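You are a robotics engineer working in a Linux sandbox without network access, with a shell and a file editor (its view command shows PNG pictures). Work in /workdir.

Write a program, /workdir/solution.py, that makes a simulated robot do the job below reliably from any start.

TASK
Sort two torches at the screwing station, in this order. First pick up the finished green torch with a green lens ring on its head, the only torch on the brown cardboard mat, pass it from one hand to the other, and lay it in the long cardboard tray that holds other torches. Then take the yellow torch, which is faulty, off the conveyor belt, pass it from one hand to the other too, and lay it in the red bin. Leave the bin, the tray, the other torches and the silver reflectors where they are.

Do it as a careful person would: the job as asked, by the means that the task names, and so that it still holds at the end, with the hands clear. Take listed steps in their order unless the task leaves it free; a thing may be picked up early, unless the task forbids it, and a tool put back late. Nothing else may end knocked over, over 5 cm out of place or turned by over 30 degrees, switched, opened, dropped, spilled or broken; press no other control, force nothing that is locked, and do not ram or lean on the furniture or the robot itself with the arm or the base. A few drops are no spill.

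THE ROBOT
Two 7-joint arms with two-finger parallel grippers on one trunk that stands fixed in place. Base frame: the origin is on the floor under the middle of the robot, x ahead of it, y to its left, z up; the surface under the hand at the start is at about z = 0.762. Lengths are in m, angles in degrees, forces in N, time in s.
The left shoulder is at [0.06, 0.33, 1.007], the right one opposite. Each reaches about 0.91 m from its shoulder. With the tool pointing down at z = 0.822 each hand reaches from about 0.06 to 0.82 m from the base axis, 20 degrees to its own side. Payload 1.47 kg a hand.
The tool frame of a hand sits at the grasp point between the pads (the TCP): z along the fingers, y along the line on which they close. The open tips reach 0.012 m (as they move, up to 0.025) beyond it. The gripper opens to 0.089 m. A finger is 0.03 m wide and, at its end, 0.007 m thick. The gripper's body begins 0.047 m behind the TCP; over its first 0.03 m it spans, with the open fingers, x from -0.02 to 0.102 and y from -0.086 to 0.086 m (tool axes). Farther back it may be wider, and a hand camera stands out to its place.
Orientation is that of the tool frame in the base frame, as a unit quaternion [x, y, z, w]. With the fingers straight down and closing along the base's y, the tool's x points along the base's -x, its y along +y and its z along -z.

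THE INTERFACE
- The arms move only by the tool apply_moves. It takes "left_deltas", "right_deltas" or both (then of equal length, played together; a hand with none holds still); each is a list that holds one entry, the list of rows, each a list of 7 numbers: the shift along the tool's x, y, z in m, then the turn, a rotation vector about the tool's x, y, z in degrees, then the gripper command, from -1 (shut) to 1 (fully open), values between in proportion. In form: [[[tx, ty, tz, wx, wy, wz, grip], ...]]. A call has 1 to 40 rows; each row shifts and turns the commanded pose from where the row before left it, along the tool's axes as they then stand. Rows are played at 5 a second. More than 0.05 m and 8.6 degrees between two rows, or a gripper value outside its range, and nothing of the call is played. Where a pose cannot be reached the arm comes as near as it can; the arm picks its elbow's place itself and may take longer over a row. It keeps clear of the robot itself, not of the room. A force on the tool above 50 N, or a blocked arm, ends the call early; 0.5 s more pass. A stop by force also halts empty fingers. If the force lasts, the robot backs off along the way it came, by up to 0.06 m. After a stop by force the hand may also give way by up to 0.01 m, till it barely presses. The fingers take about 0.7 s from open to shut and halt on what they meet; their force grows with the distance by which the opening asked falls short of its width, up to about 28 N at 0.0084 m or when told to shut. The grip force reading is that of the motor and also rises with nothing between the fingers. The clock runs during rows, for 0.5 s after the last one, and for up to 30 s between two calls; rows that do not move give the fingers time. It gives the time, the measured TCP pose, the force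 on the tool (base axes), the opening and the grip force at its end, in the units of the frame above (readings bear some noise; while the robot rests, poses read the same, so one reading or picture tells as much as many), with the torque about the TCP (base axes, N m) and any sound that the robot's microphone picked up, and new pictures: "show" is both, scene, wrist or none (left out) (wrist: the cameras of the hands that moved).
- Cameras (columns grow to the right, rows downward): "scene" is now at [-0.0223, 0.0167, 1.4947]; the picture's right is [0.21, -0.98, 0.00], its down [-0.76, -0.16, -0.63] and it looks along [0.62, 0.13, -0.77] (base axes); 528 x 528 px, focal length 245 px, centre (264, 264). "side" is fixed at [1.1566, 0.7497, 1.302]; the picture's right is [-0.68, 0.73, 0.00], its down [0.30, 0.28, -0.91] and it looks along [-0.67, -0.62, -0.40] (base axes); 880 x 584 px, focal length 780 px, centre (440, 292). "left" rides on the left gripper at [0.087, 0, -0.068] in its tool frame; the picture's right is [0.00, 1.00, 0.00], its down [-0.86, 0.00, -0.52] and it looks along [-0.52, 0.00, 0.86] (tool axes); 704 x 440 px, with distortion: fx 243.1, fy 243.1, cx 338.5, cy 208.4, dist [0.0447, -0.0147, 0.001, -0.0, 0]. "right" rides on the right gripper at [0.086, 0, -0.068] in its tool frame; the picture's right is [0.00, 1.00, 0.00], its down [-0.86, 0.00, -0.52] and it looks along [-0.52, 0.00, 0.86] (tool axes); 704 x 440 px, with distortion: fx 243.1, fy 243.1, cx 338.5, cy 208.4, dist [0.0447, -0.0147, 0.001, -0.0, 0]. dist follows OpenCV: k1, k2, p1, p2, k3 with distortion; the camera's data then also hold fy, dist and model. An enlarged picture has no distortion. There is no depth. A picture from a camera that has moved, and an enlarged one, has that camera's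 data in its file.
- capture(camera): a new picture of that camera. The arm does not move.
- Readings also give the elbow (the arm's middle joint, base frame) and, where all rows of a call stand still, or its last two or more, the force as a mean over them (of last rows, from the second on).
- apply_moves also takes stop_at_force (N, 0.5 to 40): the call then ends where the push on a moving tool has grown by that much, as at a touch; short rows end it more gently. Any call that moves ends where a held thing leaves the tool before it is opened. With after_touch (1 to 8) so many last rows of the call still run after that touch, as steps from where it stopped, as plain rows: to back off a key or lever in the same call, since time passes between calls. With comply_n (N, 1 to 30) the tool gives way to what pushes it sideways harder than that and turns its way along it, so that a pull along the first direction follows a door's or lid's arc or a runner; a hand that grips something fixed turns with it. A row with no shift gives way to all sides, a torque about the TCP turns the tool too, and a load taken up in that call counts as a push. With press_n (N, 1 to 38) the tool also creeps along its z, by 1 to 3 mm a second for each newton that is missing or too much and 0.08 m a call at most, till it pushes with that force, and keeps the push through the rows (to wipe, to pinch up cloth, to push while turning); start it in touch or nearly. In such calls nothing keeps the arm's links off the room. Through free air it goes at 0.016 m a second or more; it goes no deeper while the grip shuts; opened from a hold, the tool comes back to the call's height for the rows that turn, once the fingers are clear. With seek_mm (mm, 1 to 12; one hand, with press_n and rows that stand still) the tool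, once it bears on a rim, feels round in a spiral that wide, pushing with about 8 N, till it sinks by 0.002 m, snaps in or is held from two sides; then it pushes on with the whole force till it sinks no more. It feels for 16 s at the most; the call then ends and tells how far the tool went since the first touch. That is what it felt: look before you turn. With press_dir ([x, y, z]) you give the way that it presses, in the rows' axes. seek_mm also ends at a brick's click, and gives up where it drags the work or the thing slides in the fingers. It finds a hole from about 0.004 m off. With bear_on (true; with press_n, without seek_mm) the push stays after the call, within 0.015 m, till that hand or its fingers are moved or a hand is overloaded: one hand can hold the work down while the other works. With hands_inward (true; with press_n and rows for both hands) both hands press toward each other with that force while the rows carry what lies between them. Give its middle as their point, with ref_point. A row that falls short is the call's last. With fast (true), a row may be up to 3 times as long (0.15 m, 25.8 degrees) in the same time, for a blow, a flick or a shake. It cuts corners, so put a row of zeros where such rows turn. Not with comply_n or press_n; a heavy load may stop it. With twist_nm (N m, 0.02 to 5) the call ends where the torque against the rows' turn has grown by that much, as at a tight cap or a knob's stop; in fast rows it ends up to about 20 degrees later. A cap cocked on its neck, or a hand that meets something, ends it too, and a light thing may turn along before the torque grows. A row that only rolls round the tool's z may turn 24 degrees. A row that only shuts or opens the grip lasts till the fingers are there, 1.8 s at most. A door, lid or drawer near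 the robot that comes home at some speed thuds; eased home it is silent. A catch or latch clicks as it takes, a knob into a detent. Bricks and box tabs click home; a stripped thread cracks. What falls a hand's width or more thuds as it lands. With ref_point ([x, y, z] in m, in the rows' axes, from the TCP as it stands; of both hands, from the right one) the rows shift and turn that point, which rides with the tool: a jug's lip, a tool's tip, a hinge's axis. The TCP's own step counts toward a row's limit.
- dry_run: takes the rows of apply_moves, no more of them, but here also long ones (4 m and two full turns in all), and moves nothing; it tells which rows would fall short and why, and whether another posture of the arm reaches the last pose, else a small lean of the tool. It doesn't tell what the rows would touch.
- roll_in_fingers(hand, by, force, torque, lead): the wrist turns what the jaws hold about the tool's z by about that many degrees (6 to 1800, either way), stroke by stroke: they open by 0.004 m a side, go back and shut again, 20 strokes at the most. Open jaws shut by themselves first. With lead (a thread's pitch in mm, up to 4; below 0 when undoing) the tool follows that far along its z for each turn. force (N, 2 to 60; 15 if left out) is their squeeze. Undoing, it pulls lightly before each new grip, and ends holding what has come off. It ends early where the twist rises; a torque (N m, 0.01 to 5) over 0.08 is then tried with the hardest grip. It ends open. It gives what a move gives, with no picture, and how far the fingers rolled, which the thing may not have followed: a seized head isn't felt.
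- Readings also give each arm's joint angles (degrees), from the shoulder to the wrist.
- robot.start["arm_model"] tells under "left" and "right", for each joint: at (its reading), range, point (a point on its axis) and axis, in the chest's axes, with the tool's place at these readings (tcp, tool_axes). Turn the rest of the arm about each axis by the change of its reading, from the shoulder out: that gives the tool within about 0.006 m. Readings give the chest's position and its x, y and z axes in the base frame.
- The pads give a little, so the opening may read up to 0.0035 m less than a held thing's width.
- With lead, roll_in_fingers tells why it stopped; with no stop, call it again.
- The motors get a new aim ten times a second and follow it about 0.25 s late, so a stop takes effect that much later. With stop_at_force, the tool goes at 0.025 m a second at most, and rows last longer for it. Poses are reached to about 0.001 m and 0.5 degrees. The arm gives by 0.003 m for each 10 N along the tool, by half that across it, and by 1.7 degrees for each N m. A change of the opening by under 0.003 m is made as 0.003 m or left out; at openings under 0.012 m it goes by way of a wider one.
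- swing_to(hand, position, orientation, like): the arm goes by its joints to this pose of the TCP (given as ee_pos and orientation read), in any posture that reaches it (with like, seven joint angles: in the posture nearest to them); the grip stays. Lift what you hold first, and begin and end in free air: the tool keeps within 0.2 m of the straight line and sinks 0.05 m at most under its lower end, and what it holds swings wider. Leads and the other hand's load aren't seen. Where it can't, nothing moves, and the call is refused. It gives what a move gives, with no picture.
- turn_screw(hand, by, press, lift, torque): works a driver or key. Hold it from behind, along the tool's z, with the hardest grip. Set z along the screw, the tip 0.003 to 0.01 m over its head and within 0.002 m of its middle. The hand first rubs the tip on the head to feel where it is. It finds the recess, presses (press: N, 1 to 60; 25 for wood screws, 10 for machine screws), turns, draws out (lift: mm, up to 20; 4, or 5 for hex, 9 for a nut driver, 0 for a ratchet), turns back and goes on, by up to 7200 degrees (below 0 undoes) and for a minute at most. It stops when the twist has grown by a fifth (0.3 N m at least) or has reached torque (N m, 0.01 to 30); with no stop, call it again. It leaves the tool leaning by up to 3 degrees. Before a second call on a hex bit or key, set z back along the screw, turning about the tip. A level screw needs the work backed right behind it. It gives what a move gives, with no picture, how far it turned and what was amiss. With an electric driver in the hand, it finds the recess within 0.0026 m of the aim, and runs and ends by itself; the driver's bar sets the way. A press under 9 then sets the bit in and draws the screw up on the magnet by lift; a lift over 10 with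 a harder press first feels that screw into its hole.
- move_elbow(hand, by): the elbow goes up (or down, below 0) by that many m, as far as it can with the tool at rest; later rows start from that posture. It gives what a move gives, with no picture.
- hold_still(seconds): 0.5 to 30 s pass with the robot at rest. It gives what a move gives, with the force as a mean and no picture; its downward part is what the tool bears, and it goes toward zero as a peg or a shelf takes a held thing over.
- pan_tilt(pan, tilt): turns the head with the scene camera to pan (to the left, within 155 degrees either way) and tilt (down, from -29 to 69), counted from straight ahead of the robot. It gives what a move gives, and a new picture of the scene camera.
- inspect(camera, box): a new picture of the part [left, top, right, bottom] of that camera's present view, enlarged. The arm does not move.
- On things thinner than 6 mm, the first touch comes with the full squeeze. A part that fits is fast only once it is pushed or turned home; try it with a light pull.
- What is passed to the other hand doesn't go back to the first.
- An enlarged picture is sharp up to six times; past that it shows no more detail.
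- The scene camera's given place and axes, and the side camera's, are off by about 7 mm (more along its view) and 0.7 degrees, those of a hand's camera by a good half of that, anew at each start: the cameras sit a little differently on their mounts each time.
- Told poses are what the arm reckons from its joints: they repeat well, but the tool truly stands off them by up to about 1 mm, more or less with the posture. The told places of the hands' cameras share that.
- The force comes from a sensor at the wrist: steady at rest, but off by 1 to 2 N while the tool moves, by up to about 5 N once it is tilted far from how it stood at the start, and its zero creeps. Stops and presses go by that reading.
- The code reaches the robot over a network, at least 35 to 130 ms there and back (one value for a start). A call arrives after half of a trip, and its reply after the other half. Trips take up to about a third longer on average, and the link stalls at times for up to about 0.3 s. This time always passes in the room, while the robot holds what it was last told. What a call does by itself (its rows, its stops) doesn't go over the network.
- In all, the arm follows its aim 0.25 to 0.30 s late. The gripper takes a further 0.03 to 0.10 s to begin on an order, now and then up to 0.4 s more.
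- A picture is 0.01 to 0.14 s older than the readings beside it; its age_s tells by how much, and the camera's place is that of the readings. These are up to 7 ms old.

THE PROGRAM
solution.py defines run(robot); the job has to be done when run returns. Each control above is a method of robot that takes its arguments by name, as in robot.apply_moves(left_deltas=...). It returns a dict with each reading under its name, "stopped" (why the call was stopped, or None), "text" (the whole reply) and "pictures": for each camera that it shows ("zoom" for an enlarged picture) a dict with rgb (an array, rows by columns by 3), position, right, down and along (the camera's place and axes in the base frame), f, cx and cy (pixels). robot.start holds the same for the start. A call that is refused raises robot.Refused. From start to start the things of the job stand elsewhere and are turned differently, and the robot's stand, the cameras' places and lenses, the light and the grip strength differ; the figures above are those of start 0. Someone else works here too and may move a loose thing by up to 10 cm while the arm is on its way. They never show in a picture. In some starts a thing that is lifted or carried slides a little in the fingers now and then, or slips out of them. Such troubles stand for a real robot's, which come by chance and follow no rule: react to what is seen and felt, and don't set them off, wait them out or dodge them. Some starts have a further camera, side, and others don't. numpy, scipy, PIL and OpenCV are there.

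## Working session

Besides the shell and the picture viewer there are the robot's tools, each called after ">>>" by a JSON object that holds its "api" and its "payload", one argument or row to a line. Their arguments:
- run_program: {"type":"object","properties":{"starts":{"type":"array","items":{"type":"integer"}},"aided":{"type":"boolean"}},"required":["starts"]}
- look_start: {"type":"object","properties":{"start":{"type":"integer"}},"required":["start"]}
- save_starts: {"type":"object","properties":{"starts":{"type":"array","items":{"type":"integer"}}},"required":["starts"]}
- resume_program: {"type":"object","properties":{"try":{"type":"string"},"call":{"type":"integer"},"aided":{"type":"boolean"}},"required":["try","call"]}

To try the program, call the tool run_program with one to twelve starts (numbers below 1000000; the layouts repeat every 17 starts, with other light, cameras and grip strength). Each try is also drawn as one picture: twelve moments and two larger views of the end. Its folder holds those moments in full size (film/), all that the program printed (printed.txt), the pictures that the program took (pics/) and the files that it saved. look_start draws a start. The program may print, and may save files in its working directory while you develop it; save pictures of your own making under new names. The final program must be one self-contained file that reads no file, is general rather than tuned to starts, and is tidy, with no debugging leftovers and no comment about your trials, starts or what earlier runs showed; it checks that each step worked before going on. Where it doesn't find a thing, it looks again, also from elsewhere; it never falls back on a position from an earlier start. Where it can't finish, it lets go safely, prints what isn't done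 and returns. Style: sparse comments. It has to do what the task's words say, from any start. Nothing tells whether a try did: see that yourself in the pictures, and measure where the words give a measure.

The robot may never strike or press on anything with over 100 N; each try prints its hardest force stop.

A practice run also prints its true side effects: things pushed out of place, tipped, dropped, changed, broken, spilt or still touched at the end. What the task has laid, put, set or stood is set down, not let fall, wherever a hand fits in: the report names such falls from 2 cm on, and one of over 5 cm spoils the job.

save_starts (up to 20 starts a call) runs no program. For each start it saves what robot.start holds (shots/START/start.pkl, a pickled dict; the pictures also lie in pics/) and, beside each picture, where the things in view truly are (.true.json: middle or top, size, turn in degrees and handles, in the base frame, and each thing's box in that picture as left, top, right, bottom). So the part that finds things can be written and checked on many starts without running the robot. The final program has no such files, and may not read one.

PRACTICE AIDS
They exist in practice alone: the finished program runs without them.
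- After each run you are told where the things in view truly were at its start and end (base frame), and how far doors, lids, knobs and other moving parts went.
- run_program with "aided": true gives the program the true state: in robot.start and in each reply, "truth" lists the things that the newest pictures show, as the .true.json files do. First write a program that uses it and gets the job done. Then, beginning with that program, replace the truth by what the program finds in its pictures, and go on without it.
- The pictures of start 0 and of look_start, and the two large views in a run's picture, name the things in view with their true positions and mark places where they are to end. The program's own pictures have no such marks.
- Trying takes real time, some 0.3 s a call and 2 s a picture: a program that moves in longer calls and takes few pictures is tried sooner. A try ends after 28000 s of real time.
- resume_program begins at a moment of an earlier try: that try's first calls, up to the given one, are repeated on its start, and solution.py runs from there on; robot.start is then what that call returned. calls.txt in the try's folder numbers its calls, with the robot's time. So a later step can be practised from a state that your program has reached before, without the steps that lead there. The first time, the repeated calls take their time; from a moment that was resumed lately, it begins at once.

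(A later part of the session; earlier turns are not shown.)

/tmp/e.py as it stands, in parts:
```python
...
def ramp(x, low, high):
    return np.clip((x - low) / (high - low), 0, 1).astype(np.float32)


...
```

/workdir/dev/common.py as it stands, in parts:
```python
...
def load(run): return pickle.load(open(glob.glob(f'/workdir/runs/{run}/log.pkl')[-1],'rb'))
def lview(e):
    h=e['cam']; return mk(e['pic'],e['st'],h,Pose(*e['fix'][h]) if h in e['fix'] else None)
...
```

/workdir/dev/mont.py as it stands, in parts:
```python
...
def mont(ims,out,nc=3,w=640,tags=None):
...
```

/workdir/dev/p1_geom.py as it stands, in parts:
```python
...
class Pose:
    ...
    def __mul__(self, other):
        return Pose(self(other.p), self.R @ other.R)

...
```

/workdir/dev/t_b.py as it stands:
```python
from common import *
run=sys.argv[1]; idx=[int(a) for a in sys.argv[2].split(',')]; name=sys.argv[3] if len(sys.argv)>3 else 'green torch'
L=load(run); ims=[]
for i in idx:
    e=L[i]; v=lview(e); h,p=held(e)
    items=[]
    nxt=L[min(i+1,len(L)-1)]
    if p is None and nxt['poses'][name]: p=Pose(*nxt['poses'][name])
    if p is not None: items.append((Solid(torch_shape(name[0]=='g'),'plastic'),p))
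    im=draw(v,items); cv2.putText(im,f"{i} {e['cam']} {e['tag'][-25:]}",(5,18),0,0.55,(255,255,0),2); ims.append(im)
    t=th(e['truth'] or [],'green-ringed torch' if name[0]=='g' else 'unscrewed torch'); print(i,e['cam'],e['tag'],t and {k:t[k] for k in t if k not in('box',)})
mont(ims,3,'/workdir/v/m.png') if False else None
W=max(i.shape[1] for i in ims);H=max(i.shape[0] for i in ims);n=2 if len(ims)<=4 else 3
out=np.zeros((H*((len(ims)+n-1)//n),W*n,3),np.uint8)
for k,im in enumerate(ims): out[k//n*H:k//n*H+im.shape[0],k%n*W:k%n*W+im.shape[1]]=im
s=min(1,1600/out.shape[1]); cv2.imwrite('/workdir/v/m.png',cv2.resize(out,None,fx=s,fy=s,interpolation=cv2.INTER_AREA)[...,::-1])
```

View /workdir/start0/pics/000_scene.png

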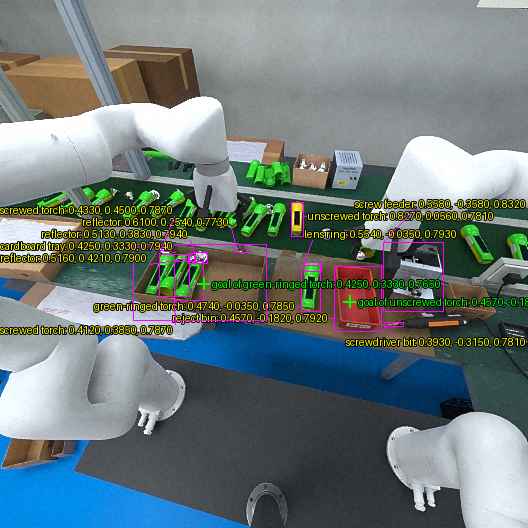

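View /workdir/start0/pics/000_side.png

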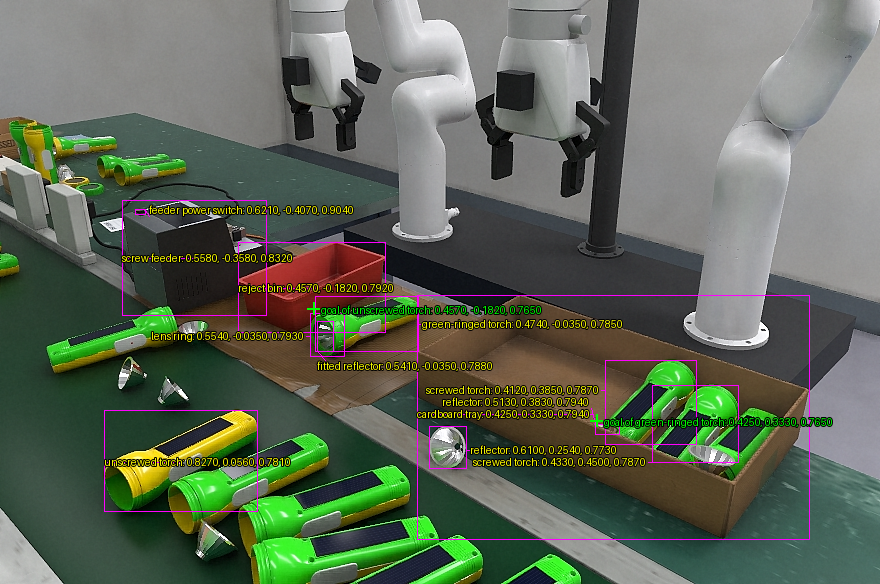

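```bash
cd /workdir; cat runs/011_start2/printed.txt | cut -c1-220; sed -n 20,90p runs/011_start2/log.txt | cut -c1-190
```

```text
  FAULT drop green ('hand_over', 'go') right [ 0.376 -0.083  0.95 ]
The green torch slipped out of the right hand; looking for it.
    find green torch True [ 0.454 -0.031  0.788] yaw 2 err [-1.  3.  3.] -0.3 share 1.00 85
    draw_clear
    find green torch True [ 0.458 -0.063  0.787] yaw 8 err [  1. -10.   0.] 6.1 share 0.47 85
    find green torch True [ 0.576 -0.079  0.789] yaw 159 err [119. -26.   2.] -22.5 share 0.85 62
    find green torch False [ 0.576 -0.079  0.789] yaw 159 err [119. -26.   2.] -22.5 share 0.24 83
    follow green torch False [ 0.576 -0.079  0.789] yaw 159 err [119. -26.   2.] -22.5 share 0.24 83
    find green torch False [ 0.576 -0.079  0.789] yaw 159 err [119. -26.   2.] -22.5 share 0.28 72
    find green torch True [0.751 0.088 0.802] yaw 12 err [294. 141.  15.] 9.6 share 0.90 78
  FAULT drop yellow ('hand_over', 'go') left [0.727 0.002 0.95 ]
  TRUTH moved reject bin [0.428, -0.224, 0.792] 113.0 [0.431, -0.234, 0.792] 108.0
The yellow torch slipped out of the left hand; looking for it.
    find yellow torch True [ 0.51  -0.123  0.787] yaw 13 err [1. 3. 1.] 0.4 share 0.95 81
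  TRUTH moved reject bin [0.431, -0.233, 0.792] 109.0 [0.429, -0.227, 0.792] 108.0
  TRUTH moved reject bin [0.428, -0.226, 0.792] 107.0 [0.427, -0.22, 0.792] 106.0
  TRUTH moved reject bin [0.427, -0.22, 0.792] 106.0 [0.426, -0.221, 0.939] 107.0
  TRUTH moved reject bin [0.426, -0.221, 0.939] 107.0 [0.399, -0.157, 0.991] 94.0
  STOP 141 stopped in row 16 (right hand): the force on the tool passed its limit at 64 N (the readings are from after the stop); the commanded pose is now the measured one
Stopped: the left hand was held up on its way.
  TRUTH moved reject bin [0.398, -0.158, 0.994] 94.0 [0.395, -0.145, 1.025] 91.0
  TRUTH moved reject bin [0.395, -0.145, 1.025] 91.0 [0.396, -0.15, 1.029] 92.0
  TRUTH moved reject bin [0.396, -0.15, 1.029] 92.0 [0.321, -0.15, 0.869] 91.0
  TRUTH moved reject bin [0.321, -0.15, 0.869] 91.0 [0.318, -0.153, 0.808] 90.0
  TRUTH moved reject bin [0.318, -0.154, 0.808] 91.0 [0.324, -0.158, 0.792] 85.0
    set_down
Not done: the yellow torch is not laid in the red bin.
scenario 2 unused [] calls 150 pics 48 t 235.8
    follow green torch True [ 0.422 -0.083  0.787] yaw -0 err [-2.  2.  2.] -0.2 share 1.00 105
#14 t=13.9 7 r [ 0.378 -0.084  0.865] [ 41  -4  -4 140   0  44  38] w 0.06 F [-0.1, 0.1, 0.0] 
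#15 pic 11 right pick/still_there
    follow green torch True [ 0.422 -0.084  0.786] yaw -0 err [-2.  1.  1.] -0.3 share 1.00 140
#16 t=15.0 1 r [ 0.377 -0.083  0.855] [ 41  -3  -3 140   0  42  39] w 0.06 F [-0.1, 0.1, -0.3] 
#17 t=18.3 13 r [ 0.377 -0.083  0.793] [ 41   6  -3 143   0  31  38] w 0.06 F [0.0, 0.4, -0.5] 
#18 pic 12 right sort/pick
#19 t=20.3 1 r [ 0.377 -0.083  0.793] [ 41   6  -3 143   0  31  38] w 0.0413 F [-0.1, 0.4, -0.3] 
#20 t=22.4 7 r [ 0.376 -0.083  0.95 ] [ 44 -12  -5 132  -1  60  39] w 0.0413 F [0.0, 0.4, -1.5] 
#21 t=24.9 9 l [0.46  0.138 1.014] [ 23 -12 -21 137  65  66 -33] w 0.0701 F [-0.2, 0.0, -0.1] 
#21 t=24.9 9 r [ 0.44  -0.083  0.99 ] [ 41 -13 -20 134  40  51  -4] w 0.0413 F [-0.1, 0.1, -1.7] 
  FAULT drop green ('hand_over', 'go') right [ 0.376 -0.083  0.95 ]
#22 t=25.9 1 r [ 0.441 -0.083  0.99 ] [ 41 -13 -20 134  40  51  -4] w 0.0665 F [0.0, 0.0, -0.2] 
#23 t=27.4 1 r [ 0.44  -0.083  0.99 ] [ 41 -13 -20 134  40  51  -4] w 0.0 F [0.0, 0.1, -0.1] 
#24 t=29.1 hold_still l [0.46  0.138 1.014] [ 23 -12 -21 137  65  66 -33] w 0.0701 F [-0.1, 0.0, 0.0] 
#24 t=29.1 hold_still r [ 0.44  -0.083  0.99 ] [ 41 -13 -20 134  40  51  -4] w 0.0 F [-0.1, -0.1, 0.0] 
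#25 t=31.8 10 l [0.42 0.22 1.06] [  8 -30   8 132   1  66  16] w 0.0701 F [0.2, -0.1, -0.2] 
#25 t=31.8 10 r [ 0.42 -0.22  1.06] [ 27 -30  -6 133  -8  66  24] w 0.0 F [0.0, 0.2, -0.3] 
#26 t=32.8 move_elbow l [0.42  0.22  1.059] [  8 -30   8 132   1  66  16] w 0.0701 F [0.1, -0.2, -0.3] 
#26 t=32.8 move_elbow r [ 0.42 -0.22  1.06] [ 27 -30  -6 133  -8  66  24] w 0.0 F [0.0, 0.2, -0.3] 
#27 t=33.7 move_elbow l [0.42  0.22  1.059] [  8 -30   8 132   1  66  16] w 0.0701 F [0.1, -0.1, -0.1] 
#27 t=33.7 move_elbow r [ 0.42 -0.22  1.06] [ 27 -30  -6 133  -8  66  24] w 0.0 F [0.0, 0.3, 0.0] 
#28 t=36.4 6 r [ 0.425 -0.078  1.029] [ 29 -20  10 132 -13  51  46] w 0.0888 F [0.1, 0.1, -0.6] 
#29 pic 13 right look_over/still_there
    find green torch True [ 0.454 -0.031  0.788] yaw 2 err [-1.  3.  3.] -0.3 share 1.00 85
    follow green torch True [ 0.454 -0.031  0.788] yaw 2 err [-1.  3.  3.] -0.3 share 1.00 85
#30 t=40.3 7 r [ 0.41  -0.033  0.867] [ 31   6  10 128  -2  47  40] w 0.0595 F [0.0, -0.1, -0.4] 
#31 pic 14 right pick/still_there
    follow green torch True [ 0.453 -0.033  0.785] yaw 1 err [-2.  1.  0.] -0.6 share 1.00 138
#32 t=41.4 1 r [ 0.408 -0.035  0.853] [ 31   7  10 129  -2  44  40] w 0.0595 F [0.2, -0.2, 0.0] 
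#33 t=42.6 13 r [ 0.409 -0.035  0.851] [ 31   7  10 129  -2  44  40] w 0.0595 F [-0.3, -0.9, 2.0] stopped in row 3 (right hand): the force on the tool changed by as much as was asked; the co
#34 t=43.8 hold_still l [0.42  0.22  1.059] [  8 -30   8 132   1  66  16] w 0.0701 F [0.0, 0.0, 0.0] 
#34 t=43.8 hold_still r [ 0.409 -0.035  0.851] [ 31   7  10 129  -2  44  40] w 0.0595 F [0.0, -1.0, 1.7] 
#35 t=45.3 4 r [ 0.407 -0.035  0.949] [ 30  -2  10 122   0  60  39] w 0.0595 F [0.3, 0.1, 0.0] 
#36 t=47.2 4 r [ 0.439 -0.032  0.874] [ 29   9   9 122  -2  48  38] w 0.0 F [0.3, -0.1, 0.5] 
#37 t=50.2 15 r [ 0.438 -0.033  0.827] [ 29  14   9 125  -3  41  39] w 0.0 F [0.0, -0.3, 0.5] stopped in row 12 (right hand): the force on the tool changed by as much as was asked; the comma
#38 t=51.3 hold_still l [0.42  0.22  1.059] [  8 -30   8 132   1  66  16] w 0.0701 F [0.0, 0.0, -0.2] 
#38 t=51.3 hold_still r [ 0.438 -0.033  0.827] [ 29  14   9 125  -3  41  39] w 0.0 F [0.0, 0.1, -0.2] 
#39 t=53.5 7 r [ 0.438 -0.068  0.825] [ 27  11   8 130  -2  40  35] w 0.0 F [-0.4, -0.4, 1.6] 
    draw_clear
#40 t=55.4 6 r [ 0.438 -0.068  0.95 ] [ 26  -1   8 120   0  60  33] w 0.0 F [-0.2, 0.1, -0.3] 
#41 t=57.7 5 r [ 0.392 -0.033  1.029] [ 29 -18  18 130 -13  52  53] w 0.0888 F [-0.1, 0.1, -0.1] 
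#42 pic 15 right look_over/still_there
    find green torch True [ 0.458 -0.063  0.787] yaw 8 err [  1. -10.   0.] 6.1 share 0.47 85
    follow green torch True [ 0.458 -0.063  0.787] yaw 8 err [  1. -10.   0.] 6.1 share 0.47 85
#43 t=61.4 7 r [ 0.413 -0.07   0.866] [ 28   2   8 132  -1  46  29] w 0.0595 F [0.1, 0.2, 0.1] 
#44 pic 16 right pick/still_there
    find green torch True [ 0.576 -0.079  0.789] yaw 159 err [119. -26.   2.] -22.5 share 0.85 62
    follow green torch True [ 0.576 -0.079  0.789] yaw 159 err [119. -26.   2.] -22.5 share 0.85 62
#45 t=64.3 4 r [ 0.413 -0.07   0.951] [ 28  -5   8 125   1  60  28] w 0.0595 F [0.1, 0.1, -0.3] 
#46 t=66.6 6 r [ 0.518 -0.079  1.03 ] [ 24  -5   8 119 -14  49  41] w 0.0888 F [-0.1, 0.3, -0.5] 
#47 pic 17 right look_over/still_there
    find green torch False [ 0.576 -0.079  0.789] yaw 159 err [119. -26.   2.] -22.5 share 0.24 83
    follow green torch False [ 0.576 -0.079  0.789] yaw 159 err [119. -26.   2.] -22.5 share 0.24 83
#48 t=68.8 2 r [ 0.515 -0.078  1.08 ] [ 24  -7   9 112 -13  56  38] w 0.0888 F [0.0, 0.1, -0.4] 
#49 pic 18 right still_there/recover
    find green torch False [ 0.576 -0.079  0.789] yaw 159 err [119. -26.   2.] -22.5 share 0.28 72
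#50 t=72.7 6 r [ 0.666 -0.079  1.08 ] [ 21  20   6  79 -13  61  30] w 0.0888 F [0.0, 0.0, 0.1] 
#51 pic 19 right still_there/recover
    find green torch True [0.751 0.088 0.802] yaw 12 err [294. 141.  15.] 9.6 share 0.90 78
#52 t=76.2 5 l [0.419 0.328 1.06 ] [  4 -33  -3 135  -2  66   2] w 0.0701 F [0.0, -0.3, 0.0] 
#53 t=78.4 7 r [0.651 0.088 1.03 ] [ 37  34   4  69 -26  56  52] w 0.0888 F [0.1, -0.1, -0.3] 
#54 pic 20 right look_over/still_there
    follow green torch True [0.749 0.096 0.796] yaw -1 err [292. 149.   9.] -3.4 share 1.00 80
#55 t=81.7 6 r [0.702 0.097 0.892] [ 37  51   2  63 -28  46  55] w 0.0595 F [-0.1, 0.0, 0.1] 
#56 pic 21 right pick/still_there
    follow green torch True [0.751 0.096 0.776] yaw -3 err [294. 149. -11.] -4.5 share 1.00 128
#57 t=84.0 3 r [0.702 0.098 0.949] [ 37  48   2  58 -26  52  52] w 0.0595 F [0.2, 0.2, -0.3] 
#58 t=86.1 5 r [0.651 0.096 1.03 ] [ 38  35   4  67 -25  57  51] w 0.0888 F [-0.3, 0.2, -0.3] 
#59 pic 22 right look_over/still_there
    follow green torch True [0.749 0.097 0.781] yaw -2 err [292. 150.  -6.] -4.1 share 1.00 82
```

```bash
cd /workdir/dev; python3 t_b.py 011_start2 11,12,13,14,15,16,17,18,19 'green torch' | cut -c1-250
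```

```text
11 right pick/still_there {'name': 'green-ringed torch', 'centre': [0.424, -0.085, 0.785], 'size': [0.055, 0.055, 0.168], 'yaw': -90.0, 'tilt': 85, 'foot_top_z': [0.75, 0.821]}
12 right sort/pick {'name': 'green-ringed torch', 'centre': [0.424, -0.085, 0.785], 'size': [0.055, 0.055, 0.168], 'yaw': -90.0, 'tilt': 85, 'foot_top_z': [0.75, 0.821]}
13 right look_over/still_there {'name': 'green-ringed torch', 'centre': [0.455, -0.034, 0.785], 'size': [0.055, 0.055, 0.168], 'yaw': -88.0, 'tilt': 85, 'foot_top_z': [0.75, 0.821]}
14 right pick/still_there {'name': 'green-ringed torch', 'centre': [0.455, -0.034, 0.785], 'size': [0.055, 0.055, 0.168], 'yaw': -88.0, 'tilt': 85, 'foot_top_z': [0.75, 0.821]}
15 right look_over/still_there {'name': 'green-ringed torch', 'centre': [0.457, -0.053, 0.787], 'size': [0.055, 0.055, 0.168], 'yaw': -88.0, 'tilt': 87, 'foot_top_z': [0.745, 0.83]}
16 right pick/still_there {'name': 'green-ringed torch', 'centre': [0.457, -0.053, 0.787], 'size': [0.055, 0.055, 0.168], 'yaw': -88.0, 'tilt': 87, 'foot_top_z': [0.745, 0.83]}
17 right look_over/still_there {'name': 'green-ringed torch', 'centre': [0.457, -0.053, 0.787], 'size': [0.055, 0.055, 0.168], 'yaw': -88.0, 'tilt': 87, 'foot_top_z': [0.745, 0.83]}
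18 right still_there/recover {'name': 'green-ringed torch', 'centre': [0.457, -0.053, 0.787], 'size': [0.055, 0.055, 0.168], 'yaw': -88.0, 'tilt': 87, 'foot_top_z': [0.745, 0.83]}
19 right still_there/recover {'name': 'green-ringed torch', 'centre': [0.457, -0.053, 0.787], 'size': [0.055, 0.055, 0.168], 'yaw': -88.0, 'tilt': 87, 'foot_top_z': [0.745, 0.83]}
```

View /workdir/v/m.png

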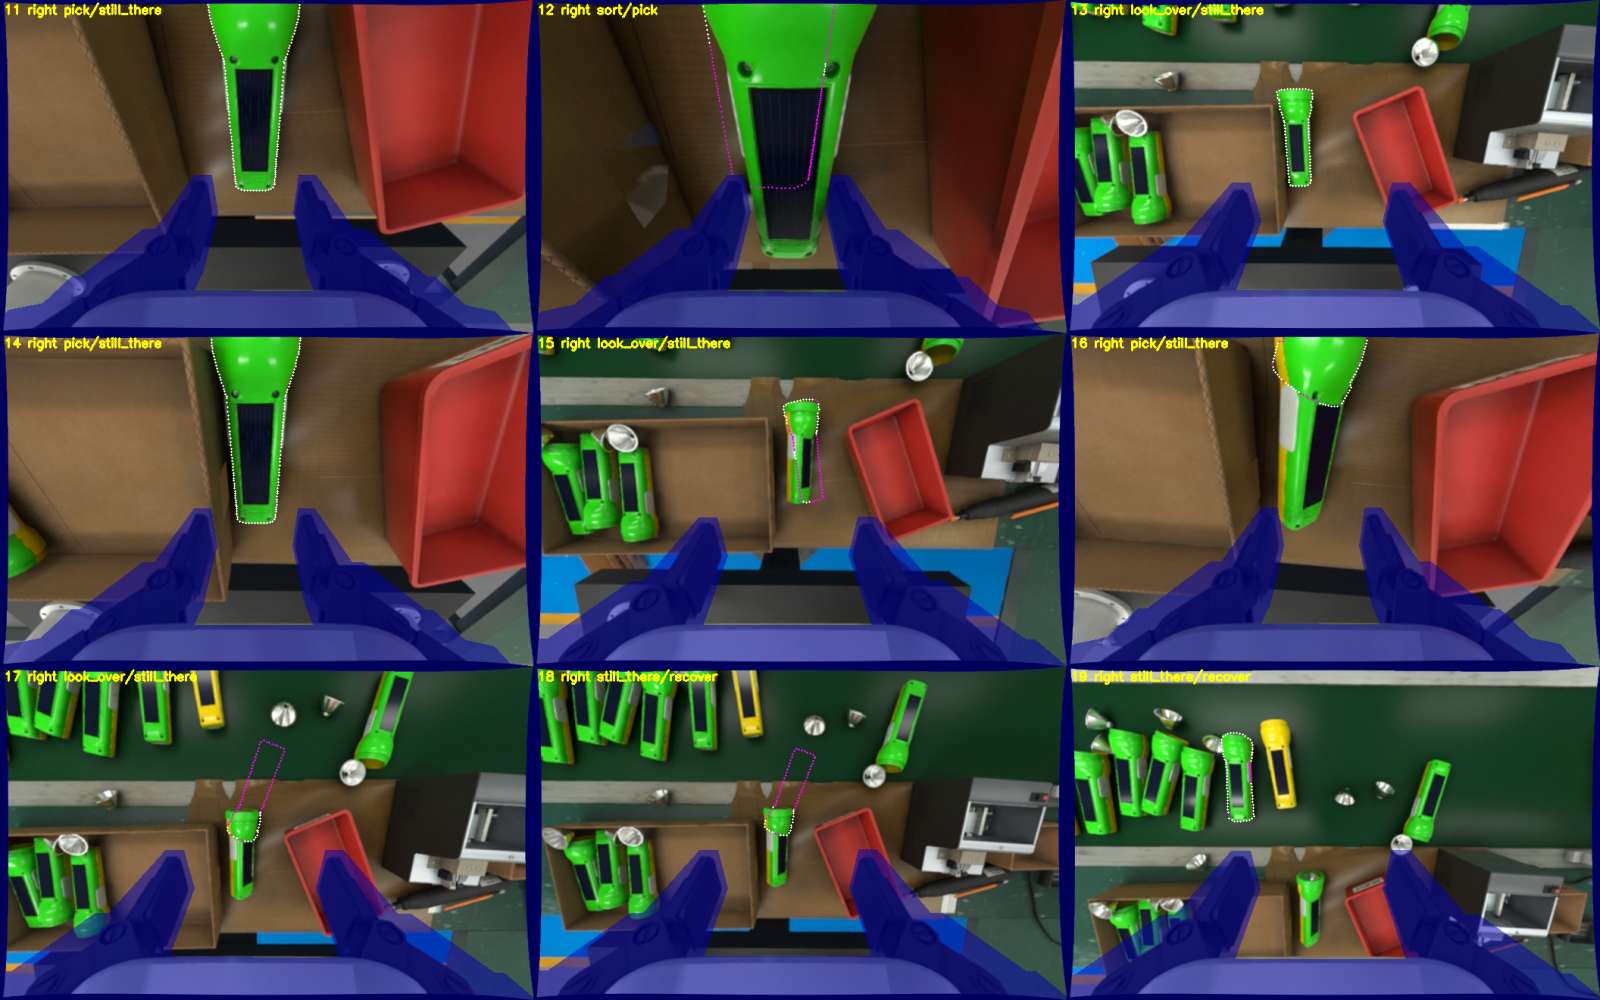

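```bash
cd /workdir; cat runs/011_start5/printed.txt | cut -c1-200 | head -40; grep -n -E "^#(10[0-9]|11[0-9]|12[0-4]) " runs/011_start5/log.txt | cut -c1-170; echo; grep -E "^#(13[0-9]|14[01]) " runs/011_start2/log.txt | cut -c1-150
```

```text
  FAULT drop green ('hover', 'travel') left [ 0.531 -0.016  0.991]
The green torch slipped out of the left hand; looking for it.
    draw_clear
  FAULT drop yellow ('hover', 'travel') right [ 0.517 -0.08   0.987]
The yellow torch slipped out of the right hand; looking for it.
    find yellow torch True [0.579 0.003 0.786] yaw -6 err [52.  3.  1.] 2.0 share 0.53 72
    find yellow torch True [0.529 0.002 0.786] yaw -8 err [2. 2. 1.] 0.2 share 0.95 81
    draw_clear
    draw_clear
    draw_clear
    draw_clear
    draw_clear
    draw_clear
    draw_clear
    draw_clear
    draw_clear
scenario 5 unused [] calls 245 pics 64 t 355.0
138:#100 t=135.3 6 l [0.421 0.221 1.061] [ -6 -32  20 132   9  66  10] w 0.0701 F [0.3, 0.3, 0.0] 
139:#100 t=135.3 6 r [ 0.42 -0.22  1.06] [ 13 -30   5 132  -2  66  18] w 0.0 F [0.0, -0.1, 0.1] 
140:#101 t=136.5 move_elbow l [0.42  0.221 1.061] [ 10 -30   7 132   0  66  17] w 0.0701 F [0.3, 0.1, 0.0] 
141:#101 t=136.5 move_elbow r [ 0.42 -0.22  1.06] [ 13 -30   5 132  -2  66  18] w 0.0 F [0.0, -0.5, 0.1] 
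142:#102 t=137.4 move_elbow l [0.42  0.221 1.061] [ 10 -30   8 132   0  66  17] w 0.0701 F [0.2, 0.1, 0.0] 
143:#102 t=137.4 move_elbow r [ 0.42 -0.22  1.06] [ 13 -30   5 132  -2  66  18] w 0.0 F [0.2, -0.3, 0.2] 
144:#103 t=139.7 5 r [ 0.387 -0.153  1.03 ] [ 16 -37  16 145  -1  52  31] w 0.0888 F [0.1, 0.0, 0.0] 
145:#104 pic 36 right look_over/still_there
148:#105 t=142.6 8 r [0.517 0.004 1.03 ] [ 11   5  30 107 -21  53  52] w 0.0888 F [0.3, -0.1, 0.3] 
149:#106 pic 37 right look_over/still_there
152:#107 t=145.7 7 r [0.537 0.001 0.869] [ 12  29  27  97 -15  57  52] w 0.06 F [0.7, -0.6, 0.5] 
153:#108 pic 38 right pick/still_there
155:#109 t=146.6 1 r [ 0.533 -0.001  0.855] [ 12  30  26  99 -16  55  53] w 0.06 F [0.9, -0.4, -0.1] 
156:#110 t=149.7 13 r [ 0.534 -0.001  0.805] [ 13  34  24 101 -18  48  54] w 0.06 F [0.4, -0.8, -0.1] stopped in row 13 (right hand): the force on the tool changed by as 
157:#111 t=150.7 hold_still l [0.421 0.221 1.061] [ 10 -30   8 132   0  66  17] w 0.0701 F [0.3, 0.3, 0.0] 
158:#111 t=150.7 hold_still r [ 0.534 -0.001  0.806] [ 14  34  24 101 -18  48  54] w 0.06 F [0.4, -1.0, 0.2] 
159:#112 t=152.6 6 r [ 0.533 -0.001  0.95 ] [ 12  23  27  92 -11  67  50] w 0.06 F [0.7, -0.7, 0.2] 
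160:#113 t=153.8 3 r [0.511 0.003 0.869] [ 14  25  26 103 -13  55  54] w 0.0 F [0.4, -0.9, -0.1] 
161:#114 t=156.6 14 r [0.511 0.003 0.826] [ 15  29  24 105 -15  49  55] w 0.0 F [0.5, -0.6, -0.1] stopped in row 11 (right hand): the force on the tool changed by as much
162:#115 t=157.6 hold_still l [0.42  0.221 1.061] [ 10 -30   8 132   0  66  17] w 0.0701 F [0.2, 0.1, 0.0] 
163:#115 t=157.6 hold_still r [0.511 0.004 0.826] [ 15  29  24 105 -15  49  55] w 0.0 F [0.5, -1.0, 0.4] 
164:#116 t=159.8 8 r [ 0.506 -0.031  0.822] [ 12  25  24 111 -14  46  52] w 0.0 F [0.9, -0.4, -0.2] 
166:#117 t=161.7 6 r [ 0.505 -0.031  0.951] [ 10  15  27 103  -7  64  47] w 0.0 F [0.6, -0.6, 0.0] 
167:#118 t=163.9 5 r [0.466 0.    1.03 ] [ 14  -4  30 116 -17  52  53] w 0.0888 F [-0.1, -0.6, 0.4] 
168:#119 pic 39 right look_over/still_there
170:#120 t=166.4 7 r [0.537 0.002 0.866] [ 14  29  24  98 -14  56  52] w 0.0595 F [0.5, -0.6, 0.6] 
171:#121 pic 40 right pick/still_there
173:#122 t=167.5 1 r [ 0.534 -0.001  0.854] [ 14  29  24 100 -14  54  52] w 0.0595 F [0.7, -0.6, -0.1] 
174:#123 t=170.4 12 r [0.533 0.    0.807] [ 14  34  24 101 -18  49  54] w 0.0595 F [0.6, -0.7, 0.0] stopped in row 12 (right hand): the force on the tool changed by as mu
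175:#124 t=171.4 hold_still l [0.421 0.221 1.061] [ 10 -30   8 132   0  66  17] w 0.0701 F [0.3, 0.1, 0.0] 
176:#124 t=171.4 hold_still r [0.533 0.    0.807] [ 14  34  24 101 -18  49  54] w 0.0595 F [0.6, -0.8, 0.2] 

#130 pic 44 left sort/pick
#131 t=193.0 7 l [ 0.446 -0.138  0.95 ] [45 28  8 82 -4 70 68] w 0.06 F [0.0, 0.1, 0.1] 
#132 t=195.3 6 l [ 0.444 -0.123  1.031] [ 50  13   7  96 -22  61  65] w 0.0888 F [0.4, 0.1, 0.0] 
#133 pic 45 left look_over/still_there
#134 t=198.2 8 l [ 0.449 -0.132  0.865] [44 32  7 90 -5 58 67] w 0.06 F [-0.2, 0.0, -0.1] 
#135 pic 46 left pick/still_there
#136 t=199.2 1 l [ 0.447 -0.135  0.855] [45 32  7 92 -4 56 70] w 0.06 F [0.2, -0.1, 0.3] 
#137 t=202.3 12 l [ 0.447 -0.135  0.795] [45 38  6 94 -5 49 70] w 0.06 F [0.1, 0.0, 0.1] 
#138 pic 47 left sort/pick
#139 t=208.2 1 l [ 0.447 -0.136  0.797] [45 37  6 94 -5 48 70] w 0.048 F [0.0, -1.1, 2.8] 
#140 t=210.2 7 l [ 0.446 -0.136  0.947] [45 28  7 83 -4 70 70] w 0.0473 F [0.1, 0.0, -2.6] 
#141 t=213.9 17 l [ 0.438 -0.1    0.971] [ 27   5  12 126  86  40 -24] w 0.0444 F [1.6, -4.1, -9.7] stopped in row 16 (right hand): the force on the t
#141 t=213.9 17 r [ 0.461 -0.22   1.006] [  8   2 -27 130  67  94 -49] w 0.0708 F [1.4, 6.4, 1.8] stopped in row 16 (right hand): the force on the too
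```

```bash
cd /workdir/dev; python3 t_b.py 011_start5 36,37,38,39,40,41 'yellow torch' | cut -c1-250; cp ../v/m.png ../v/m1.png;  python3 t_b.py 011_start2 42,43,44,45,46,47 'yellow torch' | cut -c1-250
```

```text
36 right look_over/still_there {'name': 'unscrewed torch', 'centre': [0.527, 0.0, 0.785], 'size': [0.055, 0.055, 0.168], 'yaw': 82.0, 'tilt': 85, 'foot_top_z': [0.751, 0.818]}
37 right look_over/still_there {'name': 'unscrewed torch', 'centre': [0.527, 0.0, 0.785], 'size': [0.055, 0.055, 0.168], 'yaw': 82.0, 'tilt': 85, 'foot_top_z': [0.751, 0.818]}
38 right pick/still_there {'name': 'unscrewed torch', 'centre': [0.527, 0.0, 0.785], 'size': [0.055, 0.055, 0.168], 'yaw': 82.0, 'tilt': 85, 'foot_top_z': [0.751, 0.818]}
39 right look_over/still_there {'name': 'unscrewed torch', 'centre': [0.527, 0.001, 0.785], 'size': [0.055, 0.055, 0.168], 'yaw': 82.0, 'tilt': 85, 'foot_top_z': [0.751, 0.818]}
40 right pick/still_there {'name': 'unscrewed torch', 'centre': [0.527, 0.001, 0.785], 'size': [0.055, 0.055, 0.168], 'yaw': 82.0, 'tilt': 85, 'foot_top_z': [0.751, 0.818]}
41 right look_over/still_there {'name': 'unscrewed torch', 'centre': [0.528, 0.002, 0.785], 'size': [0.055, 0.055, 0.168], 'yaw': 82.0, 'tilt': 85, 'foot_top_z': [0.751, 0.818]}
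42 left look_over/still_there {'name': 'unscrewed torch', 'centre': [0.508, -0.125, 0.786], 'size': [0.055, 0.055, 0.168], 'yaw': 103.0, 'tilt': 87, 'foot_top_z': [0.745, 0.828]}
43 left pick/still_there {'name': 'unscrewed torch', 'centre': [0.508, -0.125, 0.786], 'size': [0.055, 0.055, 0.168], 'yaw': 103.0, 'tilt': 87, 'foot_top_z': [0.745, 0.828]}
44 left sort/pick {'name': 'unscrewed torch', 'centre': [0.507, -0.121, 0.786], 'size': [0.055, 0.055, 0.168], 'yaw': 104.0, 'tilt': 87, 'foot_top_z': [0.745, 0.828]}
45 left look_over/still_there {'name': 'unscrewed torch', 'centre': [0.507, -0.12, 0.786], 'size': [0.055, 0.055, 0.168], 'yaw': 104.0, 'tilt': 87, 'foot_top_z': [0.745, 0.828]}
46 left pick/still_there {'name': 'unscrewed torch', 'centre': [0.507, -0.12, 0.786], 'size': [0.055, 0.055, 0.168], 'yaw': 104.0, 'tilt': 87, 'foot_top_z': [0.745, 0.828]}
47 left sort/pick {'name': 'unscrewed torch', 'centre': [0.507, -0.12, 0.786], 'size': [0.055, 0.055, 0.168], 'yaw': 104.0, 'tilt': 87, 'foot_top_z': [0.745, 0.828]}
```

View /workdir/v/m1.png

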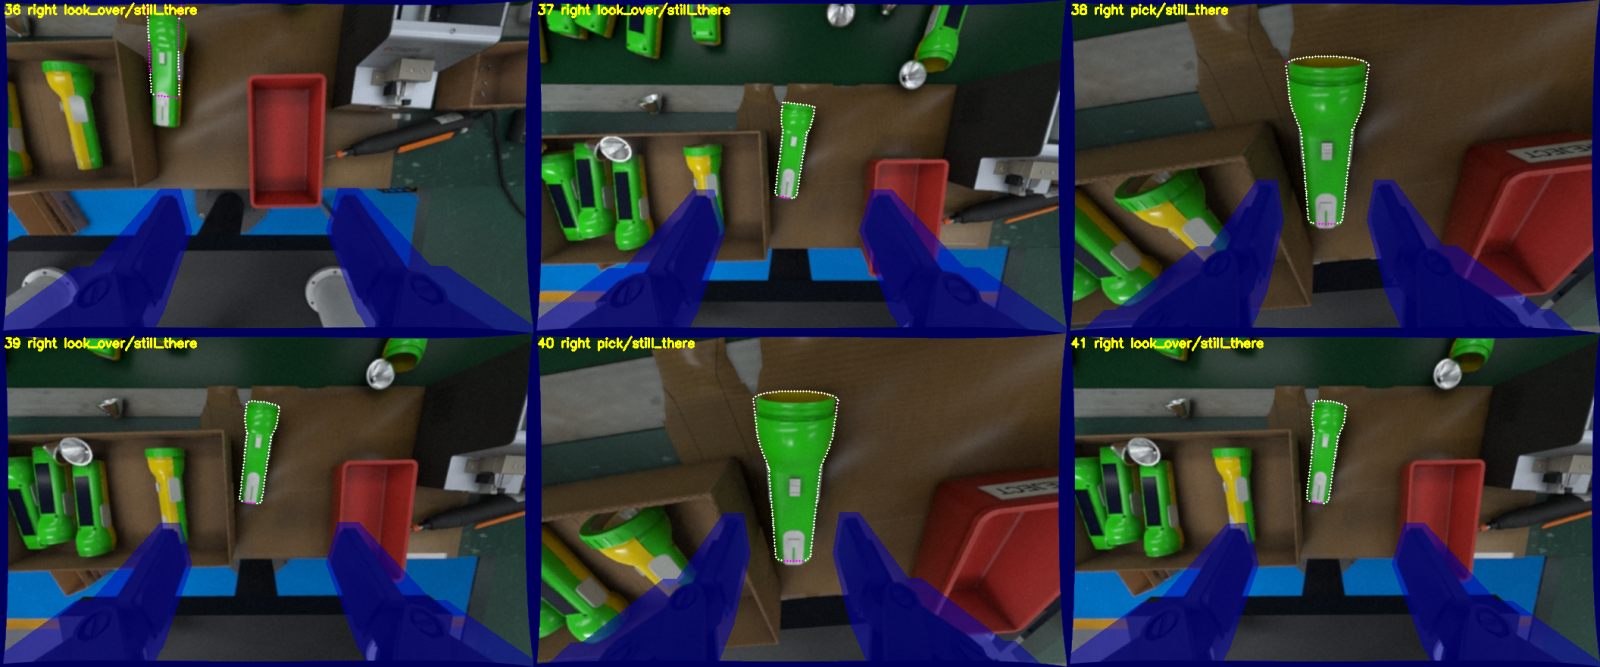

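View /workdir/v/m.png

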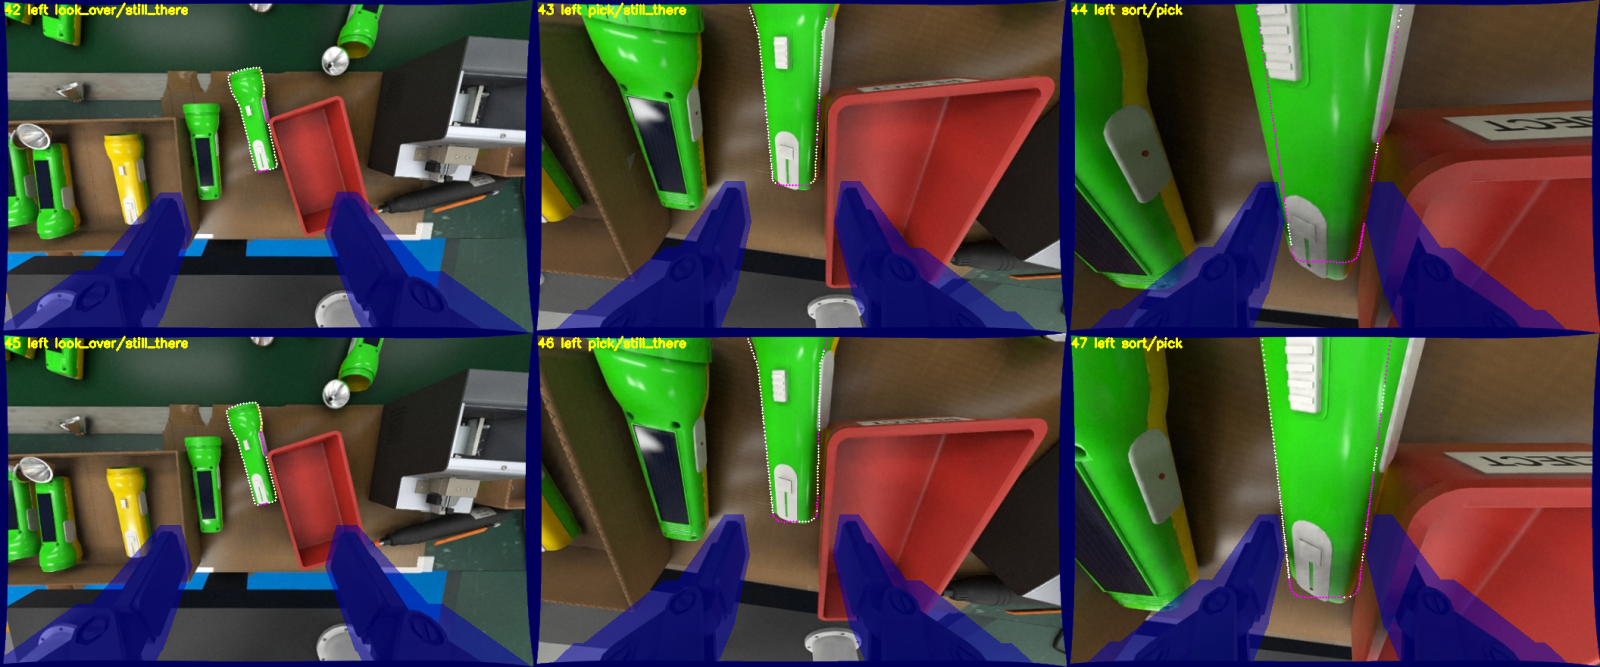

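```bash
cd /workdir/dev; cat mont.py; cat > t_e.py <<'E'
from common import *
ims=[]
for run,i in (('011_start2',15),('011_start2',16),('011_start2',19),('011_start5',37),('009_start3',13),('008_start20011',10)):
    v=lview(load(run)[i])
    b=cv2.GaussianBlur(v.rgb,(0,0),0.7); r,g,bl=cv2.split(b)
    tint=(np.maximum(r,g)-bl)/(np.maximum(r,g)+25)
    green=(g-r)/(g+25)
    grey=(1-ramp(tint,0.08,0.2))*(1-ramp(green,0.1,0.22))
    ims+= [v.rgb.astype(np.uint8), np.dstack([grey,np.maximum(grey,v.plastic),grey]).__mul__(255).astype(np.uint8)]
mont(ims,'/workdir/v/m.png',4,400)
E
python3 t_e.py
```

```text
import sys,pickle,numpy as np,cv2
def mont(ims,out,nc=3,w=640,tags=None):
    ims=[cv2.resize(i,(w,int(i.shape[0]*w/i.shape[1])),interpolation=cv2.INTER_AREA) for i in ims]
    h=max(i.shape[0] for i in ims); nr=(len(ims)+nc-1)//nc
    M=np.zeros((h*nr,w*nc,3),np.uint8)
    for k,i in enumerate(ims):
        i=i.copy()
        if tags: cv2.putText(i,str(tags[k]),(4,16),0,0.55,(255,255,255),1,cv2.LINE_AA)
        M[k//nc*h:k//nc*h+i.shape[0],k%nc*w:k%nc*w+w]=i
    cv2.imwrite(out,M[...,::-1])
if __name__=='__main__':
    L=pickle.load(open(sys.argv[1],'rb')); idx=eval(sys.argv[2]); nc=int(sys.argv[3]); w=int(sys.argv[4])
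    mont([L[i]['pic']['rgb'] for i in idx],'/workdir/v/m.png',nc,w,[f"{i} {L[i]['cam']} {L[i]['tag']}" for i in idx])
```

View /workdir/v/m.png

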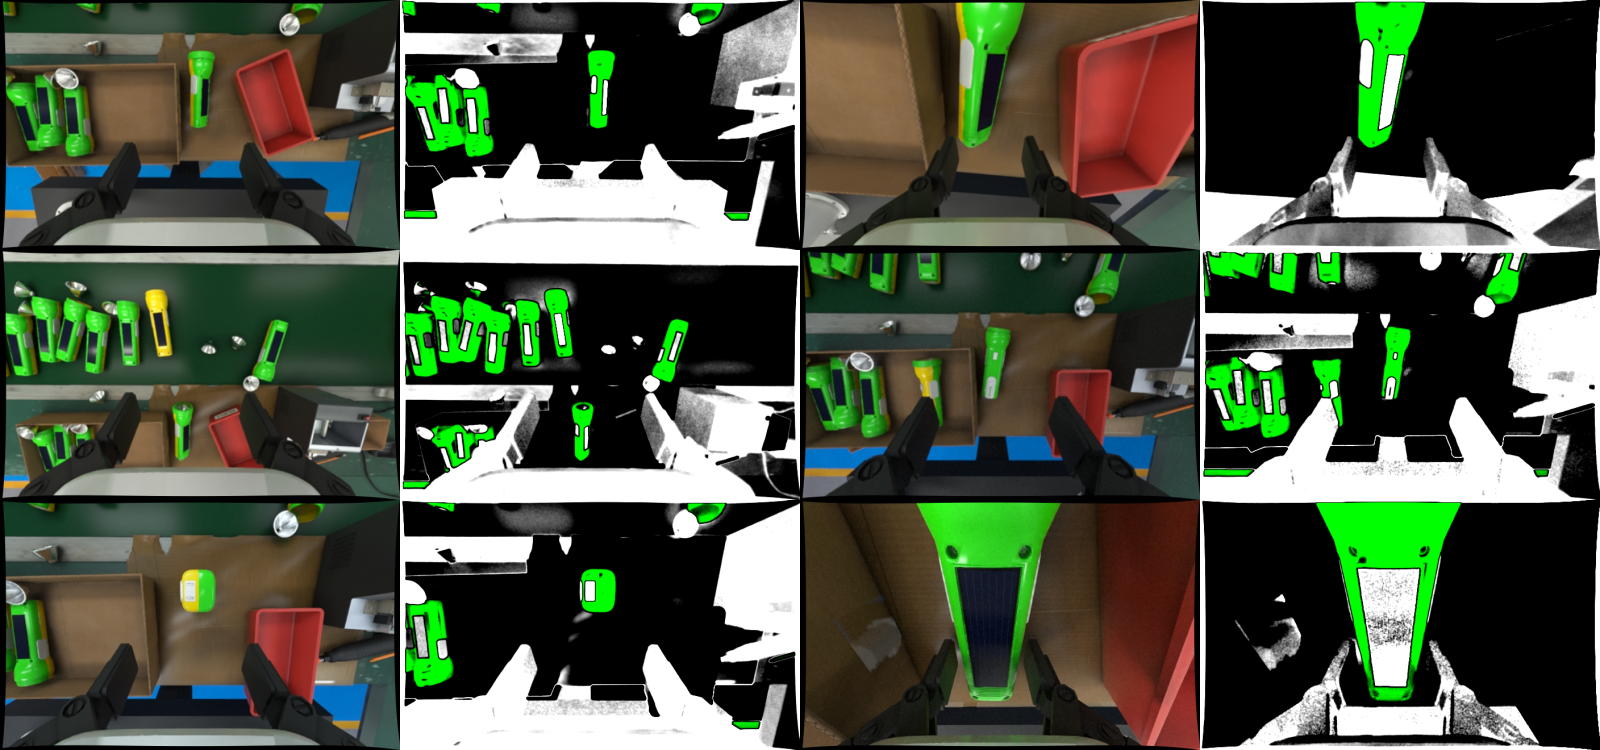

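```bash
cd /workdir/dev; cat t_find.py t_hold.py t_err.py; ls ../runs | tr '\n' ' '; mkdir -p bak2; cp p*.py bak2/; nproc
```

```text
from common import *
def err(P,x): return 'None' if P is None else f"{np.round((P.p-x['centre'])[:2]*1000).astype(int)}{wrap(P.yaw-x['yaw']-90,180):.0f}"
for d in sorted(glob.glob('/workdir/shots/*'),key=lambda s:int(s.split('/')[-1])):
    st=pickle.load(open(d+'/start.pkl','rb')); T=json.load(open(d+'/pics/000_scene.true.json'))['things']
    v=mk(st['pictures']['scene'],st,'scene'); t0=time.time()
    tr,b=Tray(),Bin(); G=Torch('green',(tr,b),[]); Y=Torch('yellow',(tr,b),[])
    for x in (tr,b,G,Y): x.find(v,np.array((0.35,0.0)),0.6)
    print(d.split('/')[-1],'T',err(tr.pose,th(T,'cardboard tray')),tr.pose and f"{tr.free_spots(v)[0]:.2f}",'B',err(b.pose,th(T,'reject bin')),'G',err(G.pose,th(T,'green-ringed torch')),'Y',err(Y.pose,th(T,'unscrewed torch')),f'{time.time()-t0:.1f}s')
from common import *
class FA:
    def look(s,h,past_load=False): return s.views[h]
    def check_loads(s,*a): s.failed=True
class FH: pass
def replay(run):
    L=load(run); out=[]; i=0
    while i<len(L):
        e=L[i]
        if e['tag'].endswith('measure_hold'):
            n=2 if 'hand_over' in e['tag'] else 1
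            h,_=held(e); H=FH(); H.pose=tool(e['st'],h); H.load=Pose(*e['load'][h])
            t=th(e['truth'] or [],'green-ringed torch'); y=th(e['truth'] or [],'unscrewed torch')
            c=[x for x in (t,y) if x]; c=min(c,key=lambda x:np.linalg.norm(H.pose.p-x['centre'])) if c else None
            green=e['poses']['yellow torch'] is None
            H.torch=Torch('green' if green else 'yellow',[],[])
            J=Job.__new__(Job); J.arms=FA(); J.arms.failed=False; W=FH(); J.arms.views={H:lview(e)}
            if n==2: J.arms.views[W]=lview(L[i+1])
            b=hold_of(H.load); J.measure_hold(H,*([W] if n==2 else [])); a=hold_of(H.load)
            out.append(f"{i}:{np.round(np.array(a[:3])*[1000,1000,1]).astype(int)}"+('F' if J.arms.failed else '')+(f" e{np.round(((H.pose*H.load).p-c['centre'])*1000).astype(int)}" if c else ''))
            i+=n
        else: i+=1
    print(run,' '.join(out[:int(os.environ.get('N',8))]))
for r in sys.argv[1:]: replay(r)
import pickle,glob,sys,time
exec(open('/workdir/dev/p1_geom.py').read()+open('/workdir/dev/p2_vision.py').read())
np.set_printoptions(precision=1,suppress=True,linewidth=170)
def tool(st,h): return Pose(st[h+'_ee_pos'],Rotation.from_quat(st[h+'_orientation']).as_matrix())
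def mk(l):
    v=View(l['pic']); h=l['cam']
    if h in('left','right'): v.hide(gripper_shape(l['st'][h+'_grip_width'],0.002),tool(l['st'],h))
    return v
def th(l,n):
    for x in l['truth']:
        if x['name']==n and 'centre' in x: return x
def draw(v,items):
    im=v.rgb.astype(np.uint8).copy(); im[v.hidden>0.3]=im[v.hidden>0.3]//2+[0,0,90]
    for model,pose in items:
        pts,nr,off,found,lim=match_edges(model,pose,v,0.0025)
        for p,f in zip(v.project(pose(pts))[0],found): cv2.circle(im,tuple(np.round(p).astype(int)),1,(255,255,255) if f else (255,0,255),-1)
    return im
if __name__=='__main__':
    G=Solid(torch_shape(True),'plastic'); Y=Solid(torch_shape(False),'plastic'); B=Solid(bin_shape(),'red')
    ims=[]
    for d in sorted(glob.glob('/workdir/runs/003_*')):
        L=pickle.load(open(d+'/log.pkl','rb')); out=[]
        for i,n,M in [(1,'green-ringed torch',G),(2,'green-ringed torch',G),(3,'green-ringed torch',G),(1,'reject bin',B),(17,'unscrewed torch',Y),(18,'unscrewed torch',Y)]:
            x=th(L[i],n)
            if not x: continue
            v=mk(L[i]); c=x['centre']
            T=level(c[0],c[1],BENCH,x['yaw']+90) if M is B else level(*c,x['yaw']+90,90-x['tilt'])
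            t0=time.time(); P,s,k=track(M,T.shifted([0.008,-0.008,0]),[v],[.03,.03,.01,1,1,10] if M is not B else [.03,.03,.01,.1,.1,10])
            out.append(f"{(P.p-T.p)*1000} {wrap(P.yaw-T.yaw):.1f} {s:.2f}")
            if d.endswith('2') and i in(1,3,18): ims.append(draw(v,[(M,P)]))
        print(d[-6:],' | '.join(out),round(time.time()-t0,2))
    sys.path.insert(0,'/workdir/dev'); from mont import mont; mont(ims,'/workdir/v/m.png',2,704)
002_start0 003_start1 003_start2 003_start3 003_start4 003_start5 003_start6 005_start16 005_start7 005_start8 006_start1009 006_start2030 006_start3051 006_start4072 006_start5093 006_start6114 006_start7135 006_start8156 007_start1 007_start10 007_start16 007_start9 008_start123456 008_start20011 008_start31415 008_start44444 008_start57001 008_start68213 008_start79999 008_start90210 009_start0 009_start2 009_start3 009_start4 009_start5 009_start6 010_start5 011_start2 011_start3 011_start5 2
```

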